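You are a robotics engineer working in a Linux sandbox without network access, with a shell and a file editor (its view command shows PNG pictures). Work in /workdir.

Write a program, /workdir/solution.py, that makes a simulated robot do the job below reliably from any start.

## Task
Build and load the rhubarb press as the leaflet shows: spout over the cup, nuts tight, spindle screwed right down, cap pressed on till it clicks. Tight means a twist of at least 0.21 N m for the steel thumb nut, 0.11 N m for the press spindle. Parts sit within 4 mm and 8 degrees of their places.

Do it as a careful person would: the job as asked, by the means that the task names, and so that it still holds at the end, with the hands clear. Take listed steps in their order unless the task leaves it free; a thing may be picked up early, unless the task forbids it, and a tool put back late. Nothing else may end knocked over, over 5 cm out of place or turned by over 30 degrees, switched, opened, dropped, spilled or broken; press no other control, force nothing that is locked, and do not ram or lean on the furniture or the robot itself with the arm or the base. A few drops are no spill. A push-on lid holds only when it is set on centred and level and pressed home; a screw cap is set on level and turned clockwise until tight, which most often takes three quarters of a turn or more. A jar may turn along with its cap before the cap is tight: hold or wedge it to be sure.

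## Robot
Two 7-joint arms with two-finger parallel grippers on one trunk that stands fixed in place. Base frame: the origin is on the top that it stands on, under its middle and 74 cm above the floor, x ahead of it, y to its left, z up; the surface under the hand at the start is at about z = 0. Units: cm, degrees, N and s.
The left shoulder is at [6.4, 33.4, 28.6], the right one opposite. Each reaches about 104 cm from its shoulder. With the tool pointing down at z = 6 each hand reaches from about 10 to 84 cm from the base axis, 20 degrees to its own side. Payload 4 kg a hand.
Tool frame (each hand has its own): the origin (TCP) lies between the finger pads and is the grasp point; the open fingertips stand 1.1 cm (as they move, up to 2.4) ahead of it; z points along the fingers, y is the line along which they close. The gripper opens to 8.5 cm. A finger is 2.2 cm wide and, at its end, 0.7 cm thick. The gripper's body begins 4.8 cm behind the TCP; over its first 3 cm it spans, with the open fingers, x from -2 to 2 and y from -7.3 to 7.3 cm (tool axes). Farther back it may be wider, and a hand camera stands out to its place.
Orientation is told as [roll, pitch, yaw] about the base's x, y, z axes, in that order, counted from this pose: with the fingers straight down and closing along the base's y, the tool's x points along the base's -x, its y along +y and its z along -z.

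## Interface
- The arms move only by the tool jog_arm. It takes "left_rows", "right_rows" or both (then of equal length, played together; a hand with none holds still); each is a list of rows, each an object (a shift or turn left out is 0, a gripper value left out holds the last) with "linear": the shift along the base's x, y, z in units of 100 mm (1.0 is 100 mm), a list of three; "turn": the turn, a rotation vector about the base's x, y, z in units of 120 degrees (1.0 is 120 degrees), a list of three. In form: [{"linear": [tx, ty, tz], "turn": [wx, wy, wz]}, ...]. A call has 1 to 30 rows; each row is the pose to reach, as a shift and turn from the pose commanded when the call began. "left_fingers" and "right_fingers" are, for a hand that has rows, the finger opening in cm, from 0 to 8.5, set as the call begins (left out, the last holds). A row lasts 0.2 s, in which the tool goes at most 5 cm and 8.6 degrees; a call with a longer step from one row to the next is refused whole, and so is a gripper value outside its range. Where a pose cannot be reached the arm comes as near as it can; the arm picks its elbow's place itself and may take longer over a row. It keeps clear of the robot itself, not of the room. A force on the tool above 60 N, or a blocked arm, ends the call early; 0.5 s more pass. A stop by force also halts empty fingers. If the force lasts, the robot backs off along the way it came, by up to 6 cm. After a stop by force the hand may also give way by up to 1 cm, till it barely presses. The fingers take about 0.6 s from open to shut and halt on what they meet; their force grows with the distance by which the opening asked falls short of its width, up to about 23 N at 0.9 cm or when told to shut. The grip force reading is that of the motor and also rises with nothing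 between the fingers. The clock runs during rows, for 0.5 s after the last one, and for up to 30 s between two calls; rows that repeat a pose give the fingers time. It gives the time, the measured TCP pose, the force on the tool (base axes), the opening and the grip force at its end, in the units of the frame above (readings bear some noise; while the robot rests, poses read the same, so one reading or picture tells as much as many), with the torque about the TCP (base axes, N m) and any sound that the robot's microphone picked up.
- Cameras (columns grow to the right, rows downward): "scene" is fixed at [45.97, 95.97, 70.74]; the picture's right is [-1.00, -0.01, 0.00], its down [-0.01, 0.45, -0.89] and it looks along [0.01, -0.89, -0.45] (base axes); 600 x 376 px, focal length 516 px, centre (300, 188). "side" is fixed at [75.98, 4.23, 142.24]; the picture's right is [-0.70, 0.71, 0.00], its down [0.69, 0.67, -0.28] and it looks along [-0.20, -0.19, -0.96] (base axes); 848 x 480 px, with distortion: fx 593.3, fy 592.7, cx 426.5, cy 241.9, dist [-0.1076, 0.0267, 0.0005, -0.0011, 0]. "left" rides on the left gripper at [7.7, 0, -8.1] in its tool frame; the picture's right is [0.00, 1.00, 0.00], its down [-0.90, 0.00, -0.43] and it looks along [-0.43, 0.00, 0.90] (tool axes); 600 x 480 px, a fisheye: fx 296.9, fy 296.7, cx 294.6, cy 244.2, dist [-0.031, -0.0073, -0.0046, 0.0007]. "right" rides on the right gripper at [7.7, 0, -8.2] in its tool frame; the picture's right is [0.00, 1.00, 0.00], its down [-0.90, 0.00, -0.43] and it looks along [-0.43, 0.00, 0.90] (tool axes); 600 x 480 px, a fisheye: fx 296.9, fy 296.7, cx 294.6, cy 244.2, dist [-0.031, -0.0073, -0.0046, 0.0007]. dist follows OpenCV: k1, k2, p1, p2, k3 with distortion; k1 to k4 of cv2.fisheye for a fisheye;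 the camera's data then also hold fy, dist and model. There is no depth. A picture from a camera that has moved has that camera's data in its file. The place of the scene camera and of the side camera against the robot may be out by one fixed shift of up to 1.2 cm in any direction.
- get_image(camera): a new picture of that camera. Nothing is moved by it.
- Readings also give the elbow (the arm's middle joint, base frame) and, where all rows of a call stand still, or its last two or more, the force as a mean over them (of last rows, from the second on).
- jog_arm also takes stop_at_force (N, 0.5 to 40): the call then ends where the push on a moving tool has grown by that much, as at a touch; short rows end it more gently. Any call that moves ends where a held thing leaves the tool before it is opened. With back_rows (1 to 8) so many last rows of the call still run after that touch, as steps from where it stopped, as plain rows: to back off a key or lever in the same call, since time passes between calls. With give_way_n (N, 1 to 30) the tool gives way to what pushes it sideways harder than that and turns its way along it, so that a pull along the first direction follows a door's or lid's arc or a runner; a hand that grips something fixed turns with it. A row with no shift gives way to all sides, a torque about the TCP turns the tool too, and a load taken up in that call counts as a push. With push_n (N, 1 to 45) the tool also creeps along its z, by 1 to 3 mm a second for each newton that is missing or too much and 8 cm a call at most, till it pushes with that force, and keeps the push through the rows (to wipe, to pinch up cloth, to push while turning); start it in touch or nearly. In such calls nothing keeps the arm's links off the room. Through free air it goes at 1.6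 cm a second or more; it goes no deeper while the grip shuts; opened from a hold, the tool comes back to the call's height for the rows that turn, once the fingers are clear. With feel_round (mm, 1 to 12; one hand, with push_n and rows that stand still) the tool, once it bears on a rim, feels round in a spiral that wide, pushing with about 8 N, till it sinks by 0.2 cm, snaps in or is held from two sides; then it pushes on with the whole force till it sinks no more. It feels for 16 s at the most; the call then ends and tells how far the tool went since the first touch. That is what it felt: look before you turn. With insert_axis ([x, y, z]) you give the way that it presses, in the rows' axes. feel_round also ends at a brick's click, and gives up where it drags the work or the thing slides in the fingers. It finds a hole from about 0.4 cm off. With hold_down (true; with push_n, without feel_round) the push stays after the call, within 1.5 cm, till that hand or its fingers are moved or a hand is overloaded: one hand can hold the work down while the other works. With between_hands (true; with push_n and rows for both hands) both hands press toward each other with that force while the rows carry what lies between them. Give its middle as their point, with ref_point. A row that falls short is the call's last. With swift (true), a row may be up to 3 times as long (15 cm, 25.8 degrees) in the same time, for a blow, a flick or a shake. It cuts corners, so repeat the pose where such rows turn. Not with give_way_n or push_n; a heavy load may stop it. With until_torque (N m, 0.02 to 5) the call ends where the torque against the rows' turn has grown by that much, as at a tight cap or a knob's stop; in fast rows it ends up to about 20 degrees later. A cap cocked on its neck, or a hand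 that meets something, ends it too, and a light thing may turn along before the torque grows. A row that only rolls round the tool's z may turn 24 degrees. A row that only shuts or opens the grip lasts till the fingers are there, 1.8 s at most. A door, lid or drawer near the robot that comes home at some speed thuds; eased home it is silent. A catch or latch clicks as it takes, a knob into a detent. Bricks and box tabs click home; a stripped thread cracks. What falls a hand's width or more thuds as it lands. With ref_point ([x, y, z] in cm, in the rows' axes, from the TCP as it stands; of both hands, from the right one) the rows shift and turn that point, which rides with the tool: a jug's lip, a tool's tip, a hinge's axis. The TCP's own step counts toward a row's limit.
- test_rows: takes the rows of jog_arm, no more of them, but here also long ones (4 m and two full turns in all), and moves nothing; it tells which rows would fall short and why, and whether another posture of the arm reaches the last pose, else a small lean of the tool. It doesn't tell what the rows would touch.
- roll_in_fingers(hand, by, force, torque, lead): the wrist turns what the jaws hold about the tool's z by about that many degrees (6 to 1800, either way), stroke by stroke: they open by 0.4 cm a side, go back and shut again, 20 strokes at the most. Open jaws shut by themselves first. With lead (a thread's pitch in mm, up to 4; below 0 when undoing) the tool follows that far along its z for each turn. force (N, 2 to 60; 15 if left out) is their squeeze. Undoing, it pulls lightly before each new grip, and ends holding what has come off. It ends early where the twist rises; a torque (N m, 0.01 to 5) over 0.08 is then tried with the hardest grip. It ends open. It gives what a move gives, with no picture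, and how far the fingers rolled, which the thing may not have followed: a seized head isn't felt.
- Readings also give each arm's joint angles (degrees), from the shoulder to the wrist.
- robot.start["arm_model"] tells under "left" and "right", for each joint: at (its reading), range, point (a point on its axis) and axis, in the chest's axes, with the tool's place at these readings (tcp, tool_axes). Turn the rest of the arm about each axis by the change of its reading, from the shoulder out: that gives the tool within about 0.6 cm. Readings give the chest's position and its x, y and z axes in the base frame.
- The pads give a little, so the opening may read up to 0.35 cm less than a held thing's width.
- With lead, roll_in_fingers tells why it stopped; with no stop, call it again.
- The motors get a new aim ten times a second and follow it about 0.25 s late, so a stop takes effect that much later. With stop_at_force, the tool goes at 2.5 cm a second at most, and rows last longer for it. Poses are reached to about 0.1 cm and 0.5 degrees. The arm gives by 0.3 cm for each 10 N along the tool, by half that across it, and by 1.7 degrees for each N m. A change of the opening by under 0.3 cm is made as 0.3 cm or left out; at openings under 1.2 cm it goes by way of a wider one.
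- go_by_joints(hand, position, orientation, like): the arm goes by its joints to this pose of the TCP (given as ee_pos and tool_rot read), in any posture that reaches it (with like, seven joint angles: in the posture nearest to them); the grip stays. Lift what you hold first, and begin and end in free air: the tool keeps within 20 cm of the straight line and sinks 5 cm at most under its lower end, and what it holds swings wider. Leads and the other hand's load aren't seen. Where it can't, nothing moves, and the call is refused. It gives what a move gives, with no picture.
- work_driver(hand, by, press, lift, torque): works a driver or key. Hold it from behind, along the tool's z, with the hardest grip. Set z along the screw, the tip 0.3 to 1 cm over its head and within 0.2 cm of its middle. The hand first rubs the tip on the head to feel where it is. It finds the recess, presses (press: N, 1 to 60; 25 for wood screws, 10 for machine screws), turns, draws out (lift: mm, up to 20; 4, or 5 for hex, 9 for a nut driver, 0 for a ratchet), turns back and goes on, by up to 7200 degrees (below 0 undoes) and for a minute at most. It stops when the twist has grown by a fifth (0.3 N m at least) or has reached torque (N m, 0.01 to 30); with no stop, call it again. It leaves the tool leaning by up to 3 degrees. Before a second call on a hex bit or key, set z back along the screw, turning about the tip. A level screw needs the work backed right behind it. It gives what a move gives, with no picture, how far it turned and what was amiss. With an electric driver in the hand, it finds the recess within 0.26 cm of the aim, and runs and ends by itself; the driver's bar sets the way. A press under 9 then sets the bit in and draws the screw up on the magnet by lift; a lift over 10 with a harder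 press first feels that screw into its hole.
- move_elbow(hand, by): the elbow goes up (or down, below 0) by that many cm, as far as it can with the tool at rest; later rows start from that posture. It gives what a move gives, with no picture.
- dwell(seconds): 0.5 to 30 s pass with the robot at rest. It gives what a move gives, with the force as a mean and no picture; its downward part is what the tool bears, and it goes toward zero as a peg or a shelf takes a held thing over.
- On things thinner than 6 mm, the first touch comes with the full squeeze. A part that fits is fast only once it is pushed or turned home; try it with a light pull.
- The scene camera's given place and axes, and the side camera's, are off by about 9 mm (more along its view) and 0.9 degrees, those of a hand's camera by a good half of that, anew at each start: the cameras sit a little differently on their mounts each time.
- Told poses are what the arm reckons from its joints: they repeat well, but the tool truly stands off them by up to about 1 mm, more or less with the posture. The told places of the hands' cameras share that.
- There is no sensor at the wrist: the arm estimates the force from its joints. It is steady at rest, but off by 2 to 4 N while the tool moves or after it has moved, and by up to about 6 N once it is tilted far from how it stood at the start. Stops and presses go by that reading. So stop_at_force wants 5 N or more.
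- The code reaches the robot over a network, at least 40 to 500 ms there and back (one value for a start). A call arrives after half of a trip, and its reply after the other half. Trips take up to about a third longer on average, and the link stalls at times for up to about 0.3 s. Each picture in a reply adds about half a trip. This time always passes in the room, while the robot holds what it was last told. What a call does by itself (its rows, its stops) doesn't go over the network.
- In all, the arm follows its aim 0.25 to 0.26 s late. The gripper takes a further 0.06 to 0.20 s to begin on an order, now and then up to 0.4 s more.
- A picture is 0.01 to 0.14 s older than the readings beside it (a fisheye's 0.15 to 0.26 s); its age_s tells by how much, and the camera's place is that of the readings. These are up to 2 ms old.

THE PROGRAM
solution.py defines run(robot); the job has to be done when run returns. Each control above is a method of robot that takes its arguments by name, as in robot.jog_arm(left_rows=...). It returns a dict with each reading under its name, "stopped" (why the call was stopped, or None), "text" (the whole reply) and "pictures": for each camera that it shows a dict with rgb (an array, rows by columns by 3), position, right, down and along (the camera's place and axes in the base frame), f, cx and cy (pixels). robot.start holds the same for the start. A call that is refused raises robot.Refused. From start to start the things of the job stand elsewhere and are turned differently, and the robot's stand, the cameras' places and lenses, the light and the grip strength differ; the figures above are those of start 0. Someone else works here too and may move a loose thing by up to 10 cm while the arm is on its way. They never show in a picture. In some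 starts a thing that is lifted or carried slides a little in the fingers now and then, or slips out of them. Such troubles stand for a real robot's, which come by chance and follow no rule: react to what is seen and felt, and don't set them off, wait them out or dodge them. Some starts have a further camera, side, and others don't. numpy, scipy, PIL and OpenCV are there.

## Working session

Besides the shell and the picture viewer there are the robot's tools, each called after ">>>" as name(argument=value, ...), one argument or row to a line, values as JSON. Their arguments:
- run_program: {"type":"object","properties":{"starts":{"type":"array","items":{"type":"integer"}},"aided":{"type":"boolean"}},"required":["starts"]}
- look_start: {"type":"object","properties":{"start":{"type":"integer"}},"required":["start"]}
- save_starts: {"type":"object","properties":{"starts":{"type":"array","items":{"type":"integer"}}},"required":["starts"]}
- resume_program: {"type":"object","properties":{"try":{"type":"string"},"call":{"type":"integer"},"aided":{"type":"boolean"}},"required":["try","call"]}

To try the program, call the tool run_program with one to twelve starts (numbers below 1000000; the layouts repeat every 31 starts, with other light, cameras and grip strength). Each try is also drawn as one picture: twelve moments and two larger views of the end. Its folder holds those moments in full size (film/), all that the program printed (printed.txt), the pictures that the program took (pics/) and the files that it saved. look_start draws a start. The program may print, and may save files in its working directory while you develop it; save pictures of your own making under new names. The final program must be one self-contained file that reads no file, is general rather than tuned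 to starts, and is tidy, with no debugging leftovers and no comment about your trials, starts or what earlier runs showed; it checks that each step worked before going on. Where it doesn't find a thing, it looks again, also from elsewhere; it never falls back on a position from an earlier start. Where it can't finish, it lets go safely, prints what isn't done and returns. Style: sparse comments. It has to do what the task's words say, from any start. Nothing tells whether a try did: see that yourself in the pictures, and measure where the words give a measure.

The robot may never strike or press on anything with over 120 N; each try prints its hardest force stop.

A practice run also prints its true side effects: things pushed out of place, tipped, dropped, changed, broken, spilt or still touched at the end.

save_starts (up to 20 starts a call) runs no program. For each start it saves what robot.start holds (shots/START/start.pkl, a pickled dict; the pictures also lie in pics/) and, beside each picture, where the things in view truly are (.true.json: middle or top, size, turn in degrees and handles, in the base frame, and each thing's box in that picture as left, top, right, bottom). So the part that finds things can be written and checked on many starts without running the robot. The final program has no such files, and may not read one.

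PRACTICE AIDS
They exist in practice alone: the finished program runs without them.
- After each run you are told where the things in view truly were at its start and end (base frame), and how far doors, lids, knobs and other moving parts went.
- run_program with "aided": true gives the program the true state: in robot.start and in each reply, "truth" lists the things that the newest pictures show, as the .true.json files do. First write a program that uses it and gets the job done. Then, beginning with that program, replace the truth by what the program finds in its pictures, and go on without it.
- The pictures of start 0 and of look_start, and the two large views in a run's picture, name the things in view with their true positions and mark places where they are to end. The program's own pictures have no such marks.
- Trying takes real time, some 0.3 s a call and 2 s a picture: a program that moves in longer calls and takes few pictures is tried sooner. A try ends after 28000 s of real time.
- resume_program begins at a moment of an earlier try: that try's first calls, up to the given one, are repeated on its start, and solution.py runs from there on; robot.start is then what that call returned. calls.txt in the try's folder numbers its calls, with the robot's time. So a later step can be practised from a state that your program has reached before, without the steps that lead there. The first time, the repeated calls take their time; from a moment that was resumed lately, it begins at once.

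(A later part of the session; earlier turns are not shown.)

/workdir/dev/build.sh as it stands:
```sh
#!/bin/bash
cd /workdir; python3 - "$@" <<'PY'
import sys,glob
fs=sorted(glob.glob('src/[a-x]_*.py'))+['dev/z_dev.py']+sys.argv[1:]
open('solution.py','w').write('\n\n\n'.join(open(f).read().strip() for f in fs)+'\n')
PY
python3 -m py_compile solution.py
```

>>> run_program(
  starts=[151,152,153,154,155,156],
)

```text
start 151: the program ran to its end; ended at 1600 s after 558 calls; force stops 0; side effects: none; picture: runs/064_start151/film.png
truly, at the start (base frame, cm): press base middle [51.2, -37.1, 9.2], turned 42.0 degrees; juice cup middle [59.7, -18.2, 1.8], turned -97.0 degrees; juice strainer middle [30.3, 0.6, 1.3], turned -95.0 degrees; juice pan middle [77.4, -43.3, 1.1], turned 141.0 degrees; press basket middle [90.7, -49.6, 2.9], turned 135.0 degrees; rhubarb pulp bag middle [65.5, -50.0, 0.9], turned 164.0 degrees; drain disc middle [72.1, -74.6, 0.5], turned 51.0 degrees; rhubarb pulp bag middle [67.7, -62.1, 0.9], turned 14.0 degrees; press plate middle [58.5, -56.3, 1.4], turned -40.0 degrees; press beam middle [25.0, -9.3, 0.9], turned 144.0 degrees; press handle middle [18.9, -23.5, 0.7], turned -55.0 degrees; steel thumb nut middle [49.4, -15.5, 0.8], turned 131.0 degrees; steel thumb nut middle [41.9, -25.7, 0.8], turned 65.0 degrees; press spindle middle [40.3, -12.7, 1.4], turned 98.0 degrees; spindle cap middle [45.5, -1.1, 0.9], turned 120.0 degrees; rhubarb press leaflet middle [38.0, -60.8, 13.3], turned 140.0 degrees
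truly, at the end (base frame, cm): press base middle [51.2, -37.1, 9.2], turned 42.0 degrees; juice cup middle [55.1, -41.6, 2.8], turned -100.0 degrees; juice strainer middle [55.2, -41.6, 4.1], turned -142.0 degrees; juice pan middle [49.7, -35.4, 6.7], turned 43.0 degrees; press basket middle [48.7, -34.4, 8.9], turned 154.0 degrees; rhubarb pulp bag middle [48.9, -34.5, 6.9], turned 132.0 degrees; drain disc middle [48.8, -34.5, 8.2], turned 48.0 degrees; rhubarb pulp bag middle [48.9, -34.5, 9.6], turned 42.0 degrees; press plate middle [48.8, -34.5, 11.9], turned 2.0 degrees; press beam middle [48.8, -34.5, 16.7], turned 42.0 degrees; press handle middle [48.7, -34.5, 19.7], turned -63.0 degrees; steel thumb nut middle [42.7, -40.0, 18.4], turned 55.0 degrees; steel thumb nut middle [55.0, -28.9, 18.4], turned 8.0 degrees; press spindle middle [48.8, -34.5, 17.4], turned 116.0 degrees; spindle cap middle [48.8, -34.5, 21.2], turned 117.0 degrees
the press is built and loaded

start 152: the program ran to its end; ended at 1655 s after 582 calls; force stops 0; side effects: none; picture: runs/064_start152/film.png
truly, at the start (base frame, cm): press base middle [44.3, -33.4, 9.2], turned 44.0 degrees; juice cup middle [43.2, -7.1, 1.8], turned -134.0 degrees; juice strainer middle [61.1, -22.7, 1.3], turned 86.0 degrees; juice pan middle [69.9, -34.8, 1.1], turned 117.0 degrees; press basket middle [85.5, -41.8, 2.9], turned -100.0 degrees; rhubarb pulp bag middle [66.7, -59.5, 0.9], turned 129.0 degrees; drain disc middle [75.7, -51.1, 0.5], turned -140.0 degrees; rhubarb pulp bag middle [59.5, -43.3, 0.9], turned -31.0 degrees; press plate middle [53.5, -58.0, 1.4], turned -30.0 degrees; press beam middle [6.2, -17.0, 0.9], turned -31.0 degrees; press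 handle middle [28.4, -20.9, 0.7], turned -135.0 degrees; steel thumb nut middle [41.3, -14.4, 0.8], turned 22.0 degrees; steel thumb nut middle [20.4, -18.3, 0.8], turned -157.0 degrees; press spindle middle [26.2, -4.4, 1.4], turned 137.0 degrees; spindle cap middle [29.7, 2.8, 0.9], turned 153.0 degrees; rhubarb press leaflet middle [24.1, -56.4, 13.3], turned 139.0 degrees
truly, at the end (base frame, cm): press base middle [44.3, -33.4, 9.2], turned 44.0 degrees; juice cup middle [48.6, -37.8, 2.8], turned -165.0 degrees; juice strainer middle [48.7, -37.8, 4.1], turned 56.0 degrees; juice pan middle [42.8, -31.9, 6.7], turned 45.0 degrees; press basket middle [41.9, -30.9, 8.9], turned -44.0 degrees; rhubarb pulp bag middle [42.0, -30.9, 9.6], turned 134.0 degrees; drain disc middle [41.9, -30.9, 8.2], turned -116.0 degrees; rhubarb pulp bag middle [41.9, -30.8, 6.9], turned -46.0 degrees; press plate middle [42.0, -30.8, 11.9], turned -31.0 degrees; press beam middle [42.0, -30.9, 16.7], turned -136.0 degrees; press handle middle [42.0, -31.0, 19.7], turned -146.0 degrees; steel thumb nut middle [47.9, -25.2, 18.4], turned -31.0 degrees; steel thumb nut middle [35.9, -36.7, 18.4], turned 150.0 degrees; press spindle middle [42.0, -30.9, 17.4], turned 123.0 degrees; spindle cap middle [42.0, -30.9, 21.2], turned 77.0 degrees
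bag1: the fingers got no proper hold of the bag1
bag1: not where they were: bag1
the press is built and loaded

start 153: the program ran to its end; ended at 1614 s after 648 calls; force stops 0; side effects: none; picture: runs/064_start153/film.png
truly, at the start (base frame, cm): press base middle [44.8, -39.6, 9.2], turned -131.0 degrees; juice cup middle [57.6, -17.8, 1.8], turned 61.0 degrees; juice strainer middle [48.3, -0.9, 1.3], turned -127.0 degrees; juice pan middle [70.0, -31.0, 1.1], turned 89.0 degrees; press basket middle [85.6, -47.5, 2.9], turned 158.0 degrees; rhubarb pulp bag middle [62.4, -49.9, 0.9], turned 111.0 degrees; drain disc middle [73.9, -52.2, 0.5], turned -116.0 degrees; rhubarb pulp bag middle [68.7, -61.6, 0.9], turned 64.0 degrees; press plate middle [53.9, -55.3, 1.4], turned 28.0 degrees; press beam middle [23.7, -17.2, 0.9], turned 115.0 degrees; press handle middle [33.7, 0.7, 0.7], turned 114.0 degrees; steel thumb nut middle [41.7, -23.0, 0.8], turned -36.0 degrees; steel thumb nut middle [33.6, -26.7, 0.8], turned -130.0 degrees; press spindle middle [43.3, -12.3, 1.4], turned 41.0 degrees; spindle cap middle [38.4, 6.3, 0.9], turned -154.0 degrees; rhubarb press leaflet middle [33.5, -65.9, 13.3], turned 122.0 degrees
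truly, at the end (base frame, cm): press base middle [44.8, -39.6, 9.2], turned -131.0 degrees; juice cup middle [40.3, -35.7, 2.8], turned -5.0 degrees; juice strainer middle [40.3, -35.7, 4.1], turned 162.0 degrees; juice pan middle [46.6, -41.0, 6.7], turned -133.0 degrees; press basket middle [47.4, -41.9, 8.9], turned -176.0 degrees; rhubarb pulp bag middle [47.5, -41.9, 9.6], turned 139.0 degrees; drain disc middle [47.4, -41.9, 8.2], turned -93.0 degrees; rhubarb pulp bag middle [47.4, -41.9, 6.9], turned 49.0 degrees; press plate middle [47.5, -41.9, 11.9], turned 62.0 degrees; press beam middle [47.4, -41.9, 16.7], turned 50.0 degrees; press handle middle [47.4, -41.9, 19.7], turned 37.0 degrees; steel thumb nut middle [42.1, -48.2, 18.4], turned -116.0 degrees; steel thumb nut middle [52.9, -35.6, 18.4], turned -166.0 degrees; press spindle middle [47.4, -41.9, 17.4], turned 127.0 degrees; spindle cap middle [47.4, -41.9, 21.2], turned 24.0 degrees
cup: the cup slipped out of the fingers
disc: the disc slipped out of the fingers
cap: the cap slipped out of the fingers
the press is built and loaded

start 154: the program ran to its end; ended at 1480 s after 555 calls; force stops 0; side effects: none; picture: runs/064_start154/film.png
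truly, at the start (base frame, cm): press base middle [62.7, -28.5, 9.2], turned 133.0 degrees; juice cup middle [63.0, -7.6, 1.8], turned -141.0 degrees; juice strainer middle [50.2, -1.4, 1.3], turned -141.0 degrees; juice pan middle [80.8, -35.4, 1.1], turned 137.0 degrees; press basket middle [95.7, -41.2, 2.9], turned -35.0 degrees; rhubarb pulp bag middle [53.2, -42.7, 0.9], turned -151.0 degrees; drain disc middle [74.1, -51.1, 0.5], turned 179.0 degrees; rhubarb pulp bag middle [83.8, -56.2, 0.9], turned -153.0 degrees; press plate middle [44.6, -34.8, 1.4], turned 46.0 degrees; press beam middle [26.0, -3.4, 0.9], turned -122.0 degrees; press handle middle [39.3, -28.6, 0.7], turned 42.0 degrees; steel thumb nut middle [55.5, -12.1, 0.8], turned 160.0 degrees; steel thumb nut middle [48.4, -16.7, 0.8], turned -96.0 degrees; press spindle middle [34.6, -11.7, 1.4], turned 123.0 degrees; spindle cap middle [48.7, 7.6, 0.9], turned 14.0 degrees; rhubarb press leaflet middle [37.6, -52.2, 13.3], turned 134.0 degrees
truly, at the end (base frame, cm): press base middle [62.7, -28.5, 9.2], turned 133.0 degrees; juice cup middle [67.1, -24.4, 2.8], turned -173.0 degrees; juice strainer middle [67.1, -24.4, 4.1], turned 172.0 degrees; juice pan middle [61.0, -30.0, 6.7], turned 134.0 degrees; press basket middle [60.2, -30.9, 8.9], turned 26.0 degrees; rhubarb pulp bag middle [60.2, -30.9, 9.6], turned -137.0 degrees; drain disc middle [60.2, -30.9, 8.2], turned 163.0 degrees; rhubarb pulp bag middle [60.1, -30.9, 6.9], turned -47.0 degrees; press plate middle [60.1, -30.9, 11.9], turned 14.0 degrees; press beam middle [60.1, -30.9, 16.7], turned 133.0 degrees; press handle middle [60.2, -30.9, 19.7], turned 1.0 degrees; steel thumb nut middle [54.5, -24.8, 18.4], turned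 130.0 degrees; steel thumb nut middle [65.8, -36.9, 18.4], turned -110.0 degrees; press spindle middle [60.1, -30.9, 17.4], turned 91.0 degrees; spindle cap middle [60.1, -30.9, 21.2], turned -159.0 degrees
cap: the cap slipped out of the fingers
the press is built and loaded

start 155: the program ran to its end; ended at 1577 s after 606 calls; force stops 0; side effects: none; picture: runs/064_start155/film.png
truly, at the start (base frame, cm): press base middle [46.7, -28.9, 9.2], turned 135.0 degrees; juice cup middle [55.0, -15.1, 1.8], turned 80.0 degrees; juice strainer middle [38.6, 0.1, 1.3], turned 140.0 degrees; juice pan middle [68.7, -35.0, 1.1], turned -137.0 degrees; press basket middle [81.2, -41.6, 2.9], turned 146.0 degrees; rhubarb pulp bag middle [61.4, -44.9, 0.9], turned 146.0 degrees; drain disc middle [63.3, -65.4, 0.5], turned 34.0 degrees; rhubarb pulp bag middle [34.0, -38.9, 0.9], turned 35.0 degrees; press plate middle [51.6, -50.1, 1.4], turned -123.0 degrees; press beam middle [19.4, 2.7, 0.9], turned 26.0 degrees; press handle middle [20.8, -26.4, 0.7], turned -55.0 degrees; steel thumb nut middle [31.0, -16.7, 0.8], turned -29.0 degrees; steel thumb nut middle [29.0, -23.1, 0.8], turned -8.0 degrees; press spindle middle [40.4, -12.4, 1.4], turned 99.0 degrees; spindle cap middle [34.7, 5.5, 0.9], turned 128.0 degrees; rhubarb press leaflet middle [28.1, -53.9, 13.3], turned 135.0 degrees
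truly, at the end (base frame, cm): press base middle [46.7, -28.9, 9.2], turned 135.0 degrees; juice cup middle [51.2, -24.7, 2.8], turned 94.0 degrees; juice strainer middle [51.2, -24.6, 4.1], turned 124.0 degrees; juice pan middle [45.2, -30.4, 6.7], turned 134.0 degrees; press basket middle [44.3, -31.4, 8.9], turned -157.0 degrees; rhubarb pulp bag middle [44.3, -31.3, 6.9], turned 135.0 degrees; drain disc middle [44.2, -31.2, 8.2], turned 24.0 degrees; rhubarb pulp bag middle [44.3, -31.2, 9.6], turned 45.0 degrees; press plate middle [44.3, -31.4, 11.9], turned -109.0 degrees; press beam middle [44.2, -31.5, 16.7], turned -45.0 degrees; press handle middle [44.2, -31.5, 19.7], turned -107.0 degrees; steel thumb nut middle [50.1, -37.3, 18.4], turned -38.0 degrees; steel thumb nut middle [38.4, -25.5, 18.4], turned -128.0 degrees; press spindle middle [44.2, -31.5, 17.4], turned 74.0 degrees; spindle cap middle [44.2, -31.5, 21.2], turned 97.0 degrees
pan: not where they were: basket
handle: the handle slipped out of the fingers
the press is built and loaded

start 156: the program ran to its end; ended at 1564 s after 637 calls; force stops 0; side effects: none; picture: runs/064_start156/film.png
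truly, at the start (base frame, cm): press base middle [54.1, -35.7, 9.2], turned 135.0 degrees; juice cup middle [61.4, -17.8, 1.8], turned 128.0 degrees; juice strainer middle [44.7, -11.0, 1.3], turned 29.0 degrees; juice pan middle [79.0, -42.1, 1.1], turned 143.0 degrees; press basket middle [95.1, -50.0, 2.9], turned -171.0 degrees; rhubarb pulp bag middle [67.3, -50.3, 0.9], turned 17.0 degrees; drain disc middle [61.5, -61.3, 0.5], turned -111.0 degrees; rhubarb pulp bag middle [48.7, -55.7, 0.9], turned 89.0 degrees; press plate middle [66.9, -27.7, 1.4], turned -136.0 degrees; press beam middle [19.1, -5.8, 0.9], turned 106.0 degrees; press handle middle [38.3, -38.9, 0.7], turned -59.0 degrees; steel thumb nut middle [48.8, -20.6, 0.8], turned -98.0 degrees; steel thumb nut middle [41.6, -21.4, 0.8], turned 117.0 degrees; press spindle middle [54.7, -13.2, 1.4], turned 67.0 degrees; spindle cap middle [39.1, -6.7, 0.9], turned -85.0 degrees; rhubarb press leaflet middle [24.5, -55.1, 13.3], turned 134.0 degrees
truly, at the end (base frame, cm): press base middle [54.1, -35.7, 9.2], turned 135.0 degrees; juice cup middle [58.3, -31.5, 2.8], turned 113.0 degrees; juice strainer middle [58.3, -31.6, 4.1], turned -1.0 degrees; juice pan middle [52.6, -37.3, 6.7], turned 135.0 degrees; press basket middle [51.6, -38.1, 8.9], turned -140.0 degrees; rhubarb pulp bag middle [51.7, -38.1, 9.6], turned 45.0 degrees; drain disc middle [51.7, -38.2, 8.2], turned -104.0 degrees; rhubarb pulp bag middle [51.6, -38.1, 6.9], turned 135.0 degrees; press plate middle [51.6, -38.1, 11.9], turned -166.0 degrees; press beam middle [51.6, -38.2, 16.7], turned 135.0 degrees; press handle middle [51.7, -38.2, 19.7], turned -59.0 degrees; steel thumb nut middle [45.8, -32.3, 18.4],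 turned -155.0 degrees; steel thumb nut middle [57.5, -44.0, 18.4], turned 103.0 degrees; press spindle middle [51.6, -38.2, 17.4], turned 122.0 degrees; spindle cap middle [51.6, -38.2, 21.2], turned 154.0 degrees
pan: the fingers got no proper hold of the pan
pan: not where they were: pan
basket: the basket ends +1.1 cm off its height
basket: no way leads to the basket's place
beam: the beam slipped out of the fingers
the press is built and loaded
```

```bash
cd /workdir; ls; ls dev; wc -l src/*.py solution.py; cat dev/go.sh dev/release.sh dev/log.sh
```

```text
__pycache__
dev
pics
runs
shots
solution.py
src
src_035
src_054
start0
bags.py
base0.py
bias.py
brief.sh
build.sh
cand.py
cand2.py
cases.py
ct.npy
d2.py
dragt.py
drop.py
dry.py
dryall.sh
ex1.py
ex_base.py
ex_survey.py
fall.py
feat.py
final.py
fl.sh
fs.py
full.py
go.sh
held.py
insp.py
land.py
lib.py
lint.py
log.sh
m.py
meas.py
mont.py
mount0.npy
mount1.npy
near.py
p.py
part.py
pk.py
ref.py
release.sh
replay.py
settle.py
sp.py
sp1.py
sp2.py
sp3.py
sp4.py
sp_cases.py
sub.py
surv.py
t1.py
tr.py
tum.py
tum2.py
why.py
z_dev.py
   104 src/a_geom.py
    84 src/b_arm.py
    91 src/c_view.py
   249 src/d_shapes.py
    72 src/e_fit.py
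   318 src/f_find.py
   176 src/g_world.py
   178 src/h_hand.py
   113 src/i_plan.py
   175 src/j_eye.py
   405 src/k_move.py
   302 src/l_job.py
  2368 solution.py
  4635 total
#!/bin/bash
# go.sh [run call [redo]]
cd /workdir; if [ -n "$1" ]; then echo "RESUME=('$1',$2); REDO='$3'" > /tmp/res.py; else echo > /tmp/res.py; fi
dev/build.sh dev/full.py /tmp/res.py
#!/bin/bash
# the self-contained program: the sources without their note(...) lines
cd /workdir; python3 - <<'PY'
import glob,re
fs=sorted(glob.glob('src/[a-x]_*.py'))
s='\n\n\n'.join(open(f).read().strip() for f in fs)+'\n'
s=''.join(l for l in s.splitlines(True) if not re.match(r'\s*note\(',l))
assert 'note(' not in s
open('solution.py','w').write(s)
PY
python3 -m py_compile solution.py && wc -l solution.py; python3 -m pyflakes solution.py 2>/dev/null
#!/bin/bash
# log.sh run [exclude-regex] [from-line]
grep -v -E "${2:-check|anchor|jog_arm -> $}" /workdir/runs/$1/log.txt | sed -E 's/ +/ /g; s/-0\.( |\])/0\1/g; s/([ \[-])0\.([0-9])/\1.\2/g; s/ 0\. / 0 /g;s/ 0\. / 0 /g; s/stopped in row/row/; s/ \((right|left) hand\)//' | tail -n +${3:-1} | cut -c1-${4:-160}
```

```bash
cd /workdir; ls runs | tail -8; dev/log.sh 064_start156 | grep -n -i -E "basket|setback|no way" | head -40; cat runs/064_start156/printed.txt | tail -30
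```

```text
062_start150
063_start150
064_start151
064_start152
064_start153
064_start154
064_start155
064_start156
43:[145|p32] ways basket (39, 45)
44:[152|p33] gripped basket .99 [-.3 .4 -.9]
45:[154|p34]#19 seat basket .31 [-.16 .03 -.03 -.09 .06 .53]
46:[155|p34] refused go_by_joints it found no way there; n [ -7. 66. -4. 43. 42. 36. 126.] [-33. 21. -3. 108. 103. -28. 110.] [ 64. -50. 29.]
47:[156|p34] refused go_by_joints it found no way there; n [-20. 44. -4. 75. 73. 4. 117.] [-38. 11. -3. 121. 115. -40. 107.] [ 52. -42. 27.]
48:[160|p35]#20 load basket .52 -.58 .52 False
49:[165|p36]#22 load basket .61 -.44 .72 False
78:[199|p36] TROUBLE basket the basket ends +1.1 cm off its height
79:[200|p36] TROUBLE basket no way leads to the basket's place
80:[202|p36] refused go_by_joints it found no way there; n [-36. 11. -1. 121. 114. -42. 107.] [-11. 60. -4. 52. 51. 27. 123.] [ 91. -57. 19.]
81:[203|p36] refused go_by_joints it found no way there; n [-24. 34. -3. 88. 87. -9. 112.] [ -7. 66. -4. 43. 42. 36. 126.] [ 92. -53. 13.]
83:[212|p37] search basket 1 [-.62 .19]
84:[215|p38] rests basket .78 [24] free .79 25 .40 -.03 [ 94.62 -49.7 2.9 ]
85:[215|p38] ways basket (41, 45)
86:[222|p39] gripped basket .99 [-.9 .5 .4]
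87:[224|p40]#23 seat basket .35 [-.23 -.02 0 -.01 0 1.37]
88:[229|p41]#24 load basket .35 -.10 .42 False
89:[234|p42]#26 load basket .39 -.08 .47 False
92:[243|p43]#28 inspect basket .78 .97 [ .06 -.02] -5.65
93:[243|p43] MARK basket 345 s
pan: the fingers got no proper hold of the pan
pan: not where they were: pan
basket: the basket ends +1.1 cm off its height
basket: no way leads to the basket's place
beam: the beam slipped out of the fingers
the press is built and loaded
```

```bash
cd /workdir; cat src/l_job.py
```

```text
# ---------------------------------------------------------------- the press

def on_base(x, y, z, turns=ROUND, top=20.5, **options):
    return Place(flat(x, y, z), turns, rise=max(top - z - options.get("drop", 0), 4), **options)


# In the leaflet's order; nuts, spindle and cap are placed where their threads or snap begin.
PLACES = {
    "cup": on_base(0, CUP_Y, 1.0),
    "strainer": on_base(0, CUP_Y, 2.8, near=2.4, host="cup"),
    "pan": on_base(0, 0, BED_Z, [0], near=2.0),
    "basket": on_base(0, 0, FLOOR_Z, HOLDS["basket"].turns, near=3.0, leeway=0.2),
    "bag1": on_base(0, 0, FLOOR_Z, QUARTERS, drop=6.0),
    "disc": on_base(0, 0, FLOOR_Z + 1.8, drop=4.3),
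    "bag2": on_base(0, 0, FLOOR_Z + 2.7, QUARTERS, drop=3.3),
    "plate": on_base(0, 0, FLOOR_Z + 4.5, near=2.2, host="basket", play=0.1),
    "beam": on_base(0, 0, SHOULDER_Z, [0, 180], near=3.3, plumb=32),
    "nut1": on_base(POST_X, 0, STUD_Z, near=1.0, plumb=0, roll=110),
    "nut2": on_base(-POST_X, 0, STUD_Z, near=1.0, plumb=0, roll=110),
    "spindle": on_base(0, 0, BEAM_Z - 3.1, top=21.5, near=4.0, host="beam", rings=2, slack=0.9),
    "handle": on_base(0, 0, BEAM_Z + 1.4, QUARTERS, top=24.5, near=3.0, plumb=20, roll=30, host="beam", keyed=True),
    "cap": on_base(0, 0, BEAM_Z + 2.85, top=24.5, near=1.6, plumb=20, host="beam"),
}

# How far a part screws down, its lead in mm, the twist to give it, and the fingertips' height over its foot.
THREADS = {"nut": (0.75, 1.25, 0.3, 0.5), "spindle": (1.0, 1.75, 0.18, 4.4)}

TRIES = 18


class Job(Mover):
    """The steps of the leaflet."""

    def come_down(self, name, height, gap, roll=0):
        """Hovers upright over a built part; gives the tool pose that has the fingertips at a height over its foot."""
        world, hand = self.world, self.hand
        pose, rise = world.poses[name], max(24.5 - world.poses[name][2, 3] - height, 5)
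        tools = np.array([tool_frame(pose[:3, 3] + UP * (height + tip_lead(gap)), yaw) for yaw in ROUND])
        balls = hand_balls(gap)
        room = np.min([world.clearance(carry(tools, balls[:, :3]) + UP * dz, balls[:, 3], [name]) for dz in range(0, 12, 2)], 0)
        hand.fingers(gap)
        i = hand.visit([raised(tool, rise) for tool in tools], np.where(room > 0.05, 30 * np.maximum(1 - room, 0), np.inf), roll)
        if i is None:
            raise Trouble(f"the hand does not get over the {name}")
        relative = inv(world.poses["base"]) @ tools[i]
        tool = self.see_base(hand.look()) @ relative
        hand.shift(raised(tool, rise))
        return tool

    def inspect(self, name):
        """Whether a look from above finds a part on the press; notes where it lies."""
        hand, pose = self.hand, self.world.poses[name]
        ways = [(tool_frame((0, 0, 0), yaw, pitch), z) for yaw in ROUND for pitch in (0, 15) for z in (33, 37)]
        tools = [shifted(T, np.r_[pose[:2, 3], z] - (T @ hand.camera @ hand.mount)[:3, 3]) for T, z in ways]
        if hand.visit(tools, np.array([z for _, z in ways])) is None:
            raise Trouble(f"no view of the {name} is to be had")
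        return self.seen_from_above(name, hand.look())

    def seen_from_above(self, name, view):
        self.see_base(view)
        world, kind, pose = self.world, kind_of(name), self.world.poses[name]

        def likeliest(starts):
            return max((fit_resting(world, name, start, [view], (5, 3, 2, 1.5)) for start in starts), key=lambda f: f[1].support)

        offsets = np.linspace(-0.9, 0.9, 7)
        seen, fit = likeliest(shifted(pose, offset) for offset in spots(offsets, offsets, [0]))
        if len(LOOKS[kind][0]) > 1:
            seen, fit = likeliest(turned(seen, range(-12, 13, 3)))
        tone, patch = LOOKS[kind][1][0]
        share = 1 if kind == "spindle" else tone_share(world, [view], name, apply(seen, patch), tone)
        note("inspect", name, fit.support, share, (inv(world.poses["base"]) @ seen)[:2, 3], wrap(yaw_of(seen) - yaw_of(pose)), dev=(view, fit))
        if fit.support < 0.3 or share < 0.15:
            return False
        world.poses[name] = seen
        return True

    def place_of(self, name):
        """A part's place, given how the parts before it have come to lie."""
        place, back = copy.copy(PLACES[name]), inv(self.world.poses["base"])
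        if place.host:
            off = (back @ self.world.poses[place.host] - place.rest)[:3, 3] * [1, 1, 0]
            place.rest = shifted(place.rest, unit(off) * max(np.linalg.norm(off) - place.play, 0))
        if place.keyed:
            place.turns = yaw_of(back @ self.world.poses["spindle"]) + np.array(QUARTERS)
        return place

    def misfit(self, name):
        """The shift and the turn that would put a part right."""
        pose, goals = self.world.poses[name], self.place_of(name).poses(self.world)
        turn = min((wrap(yaw_of(goal) - yaw_of(pose)) for goal in goals), key=abs)
        return (self.world.poses["base"] @ PLACES[name].rest - pose)[:3, 3] * [1, 1, 0], turn if len(goals) <= 4 else 0.0

    def fits(self, name):
        shift, turn = self.misfit(name)
        return np.linalg.norm(shift) < PLACES[name].leeway and abs(turn) < 5

    def nudge(self, name):
        """Drags what lies in the basket to its middle with the shut fingertips."""
        world, hand = self.world, self.hand
        (shift, turn), pose = self.misfit(name), world.poses[name]
        tool = self.come_down(name, SHAPES[kind_of(name)].cloud[:, 2].max(), 0.0, 30)
        if hand.slide(raised(tool, 0.5), stop_at_force=10):
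            raise Trouble(f"the fingers met something on the way down to the {name}")
        hand.slide(raised(tool, -0.4), 0.1, stop_at_force=5)
        hand.slide(frame(hand.aim[:3, 3] + shift, rot("z", turn) @ hand.aim[:3, :3]), 0.1, push_n=6, insert_axis=[0, 0, -1])
        hand.slide(raised(hand.aim, RIM_Z + 9 - hand.aim[2, 3]))
        world.poses[name] = frame(pose[:3, 3] + shift, rot("z", turn) @ pose[:3, :3])

    def start_nut(self, place):
        """Turns the held nut onto its stud till a light pull no longer lifts it."""
        hand, name = self.hand, self.hand.load
        pose = self.bring(place)
        if abs(self.lower(pose)) > 0.3:
            raise Trouble(f"the {name} does not meet its stud")
        hand.turn_about(pose[:3, 3], -80, 4)
        resting = hand.aim
        if not hand.slide(raised(resting, 0.8), 0.1, stop_at_force=7):
            raise Trouble(f"the thread of the {name} has not caught")
        hand.slide(resting, 0.1)
        self.release(raised(pose, -0.05), 5)

    def screw(self, name):
        """Screws a part down till it is tight, and a second try turns it no farther."""
        world, hand, kind = self.world, self.hand, kind_of(name)
        travel, lead, torque, tips = THREADS[kind]
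        home = PLACES[name].rest[2, 3] - travel
        tool = self.come_down(name, tips, HOLDS[kind].parting, 110)
        if hand.slide(tool, stop_at_force=9):
            raise Trouble(f"the fingers met something on the way down to the {name}")
        for _ in range(10):
            stopped = hand.order("roll_in_fingers", hand=hand.side, by=720, lead=lead, torque=torque) or ""
            hand.aim, rolled = hand.pose, hand.reply["fingers rolled"]
            if "nothing" in stopped:
                raise Trouble(f"the fingers find no {name} to turn")
            sunk = min(rolled / 3600 * lead, world.poses[name][2, 3] - home)
            world.poses[name], tool = raised(world.poses[name], -sunk), raised(tool, -sunk)
            note("rolled", rolled, stopped, world.poses[name][2, 3] - home, hand.pose[2, 3] - tool[2, 3], hand.joints[6])
            hand.slide(frame(tool[:3, 3], hand.aim[:3, :3]))
            if "torque asked" in stopped and rolled < 45:
                break
        else:
            raise Trouble(f"the {name} does not get tight")
        hand.slide(raised(hand.aim, HOVER))
        if self.measure(name)[2, 3] > home + 0.25:
            raise Trouble(f"the {name} is not right down")
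        world.poses[name][2, 3] = home

    def measure(self, name):
        """The pose of a part on top of the press, from close views that slant in from three sides."""
        hand, views, yaws = self.hand, [], []
        top = apply(self.world.poses[name], UP * SHAPES[kind_of(name)].cloud[:, 2].max()) - UP
        hand.fingers(8.5)
        for _ in range(3):
            ways = [(yaw, pitch, far) for yaw in ROUND for pitch in (-10, 0) for far in (15, 18) if all(abs(wrap(yaw - y)) >= 60 for y in yaws)]
            i = hand.visit([hand.looking(top, *way) for way in ways], np.array([pitch + 4 * far for _, pitch, far in ways]))
            if i is not None:
                yaws.append(ways[i][0])
                views.append(hand.look())
        if len(views) < 2:
            raise Trouble(f"no close views of the {name} are to be had")
        return self.seen_close(name, views)

    def seen_close(self, name, views):
        world, fits = self.world, []
        pose, shape = world.poses[name], SHAPES["square" if name == "spindle" else kind_of(name)]
        for dz, turn in itertools.product((-0.4, 0, 0.4, 0.8), range(0, 90, 15) if name == "spindle" else [0]):
            start = pose @ flat(0, 0, dz, turn)
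            sights = [Sight(view, shape, lambda x, view=view, i=i, start=start: inv(view.pose) @ shifted(start @ twist(x), x[6 + 3 * i:9 + 3 * i]),
                            functools.partial(world.hidden, skip=[name])) for i, view in enumerate(views)]
            fit = Fit(sights, [0.2, 0.2, 0.5, 0, 0, 0.15 * (name in ("spindle", "handle"))] + [0.04] * 3 * len(views), (6, 4, 3, 2, 1.5))
            fits.append((fit.support, start @ twist(fit.x), fit))
        support, seen, fit = max(fits, key=lambda f: f[0])
        note("measure", name, support, (inv(world.poses["base"]) @ seen)[:3, 3], yaw_of(inv(world.poses["base"]) @ seen), dev=(views[0], fit))
        if support < 0.3:
            self.give_up_for_lost(name)
        world.poses[name] = seen
        return seen

    def press_cap(self, place):
        """Sets the held cap on the pin and pushes till it clicks."""
        hand = self.hand
        pose = self.bring(place)
        hand.sounds = ""
        self.settle(pose, place)
        for force in (16, 22, 32):
            hand.press(force)
            if "snap" in hand.sounds or "click" in hand.sounds:
                return self.release(raised(pose, -0.15), 5)
        raise Trouble("the cap does not click")

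    def put_on(self, name):
        hand, place = self.hand, self.place_of(name)
        if hand.load != name and name not in self.world.poses:
            self.search(name, self.world.poses["base"])
        if hand.load != name or hand.chances <= 0:
            self.fetch(name, place)
        {"nut": self.start_nut, "cap": self.press_cap}.get(kind_of(name), self.set_down)(place)
        self.world.built.append(name)

    def give_up_for_lost(self, name):
        self.world.built.remove(name)
        self.astray[name] = self.world.poses.pop(name)
        raise Trouble(f"the {name} is not on the press")

    def finish(self, name):
        """Does what is left to do for a part that is on the press, and checks it."""
        world, kind = self.world, kind_of(name)
        if kind in THREADS:
            return self.screw(name)
        if kind in ("handle", "cap"):
            if self.measure(name)[2, 3] > PLACES[name].rest[2, 3] + 0.25 or not self.fits(name):
                world.built.remove(name)
                raise Trouble(f"the {name} does not sit right")
            world.poses[name][2, 3] = PLACES[name].rest[2, 3]
            return
        for nudges_left in range(3, -1, -1):
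            if not self.inspect(name):
                self.give_up_for_lost(name)
            if self.fits(name):
                return
            if not PLACES[name].drop:
                world.built.remove(name)
                raise Trouble(f"the {name} does not sit right")
            if nudges_left:
                self.nudge(name)
        print(f"the {name} lies a little off the basket's middle")

    def back_off(self):
        """Gets the hand clear after some trouble; shutting fingers may have caught an edge of what they lost."""
        hand = self.hand
        if hand.holding():
            hand.chances -= 1
        elif hand.load is not None:
            self.astray[hand.load], hand.load = hand.pose @ hand.seat, None
            hand.fingers(hand.gap + 0.8)
        if hand.aim[2, 3] < 27 and hand.slide(raised(hand.aim, 4), 0.5, stop_at_force=12) and hand.load is not None:
            self.astray[hand.load] = hand.pose @ hand.seat  # it has caught on the press
            self.release(hand.pose @ hand.seat)

    def search(self, name, last, views=()):
        """A part that was last near its place is looked for there first; tells whether it lies there."""
        world = self.world
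        place = world.poses["base"] @ PLACES[name].rest if name in PLACES else None
        if place is not None and apart(last, place) < 5 and last[2, 3] > place[2, 3] - 1.5:
            world.poses[name] = flat(*place[:3, 3], yaw_of(last))
            if self.inspect(name):
                return True
            del world.poses[name]
        super().search(name, last, views)
        return False

    def recover(self, step):
        """Looks for whatever has gone astray; now and then, for the part of this step, in its own place first."""
        self.back_off()
        if step in self.astray and self.setbacks % 3 == 0:
            self.astray[step] = self.world.poses["base"] @ PLACES[step].rest
        for name, pose in sorted(self.astray.items(), key=lambda item: item[0] != "base"):
            if self.search(name, pose):
                self.world.built.append(name)
            del self.astray[name]

    def fit(self, name):
        """One step of the leaflet, tried anew where it goes wrong."""
        for self.setbacks in range(TRIES):
            try:
                if self.setbacks:
                    self.recover(name)
                if name not in self.world.built:
                    self.put_on(name)
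                elif kind_of(name) in THREADS:
                    self.measure(name)
                return self.finish(name)
            except (Trouble, self.robot.Refused) as trouble:
                print(f"{name}: {trouble}")
                note("TROUBLE", name, trouble)
        raise Trouble(f"the {name} could not be fitted")

    def withdraw(self):
        """Puts down whatever is still held and takes the hand away."""
        for let_go in (self.put_aside, self.put_aside, self.put_back):
            try:
                self.back_off()
                if self.hand.holding():
                    let_go()
                return self.hand.park()
            except (Trouble, self.robot.Refused) as trouble:
                print(trouble)
                self.setbacks += 2


def run(robot):
    job, left = Job(robot), list(PLACES)
    try:
        job.survey()
        while left:
            job.fit(left[0])
            left.pop(0)
    except Exception as trouble:  # whatever went wrong, the hand still has to let go and get clear
        print(trouble)
    job.withdraw()
    print("not done: " + ", ".join(left) if left else "the press is built and loaded")
```

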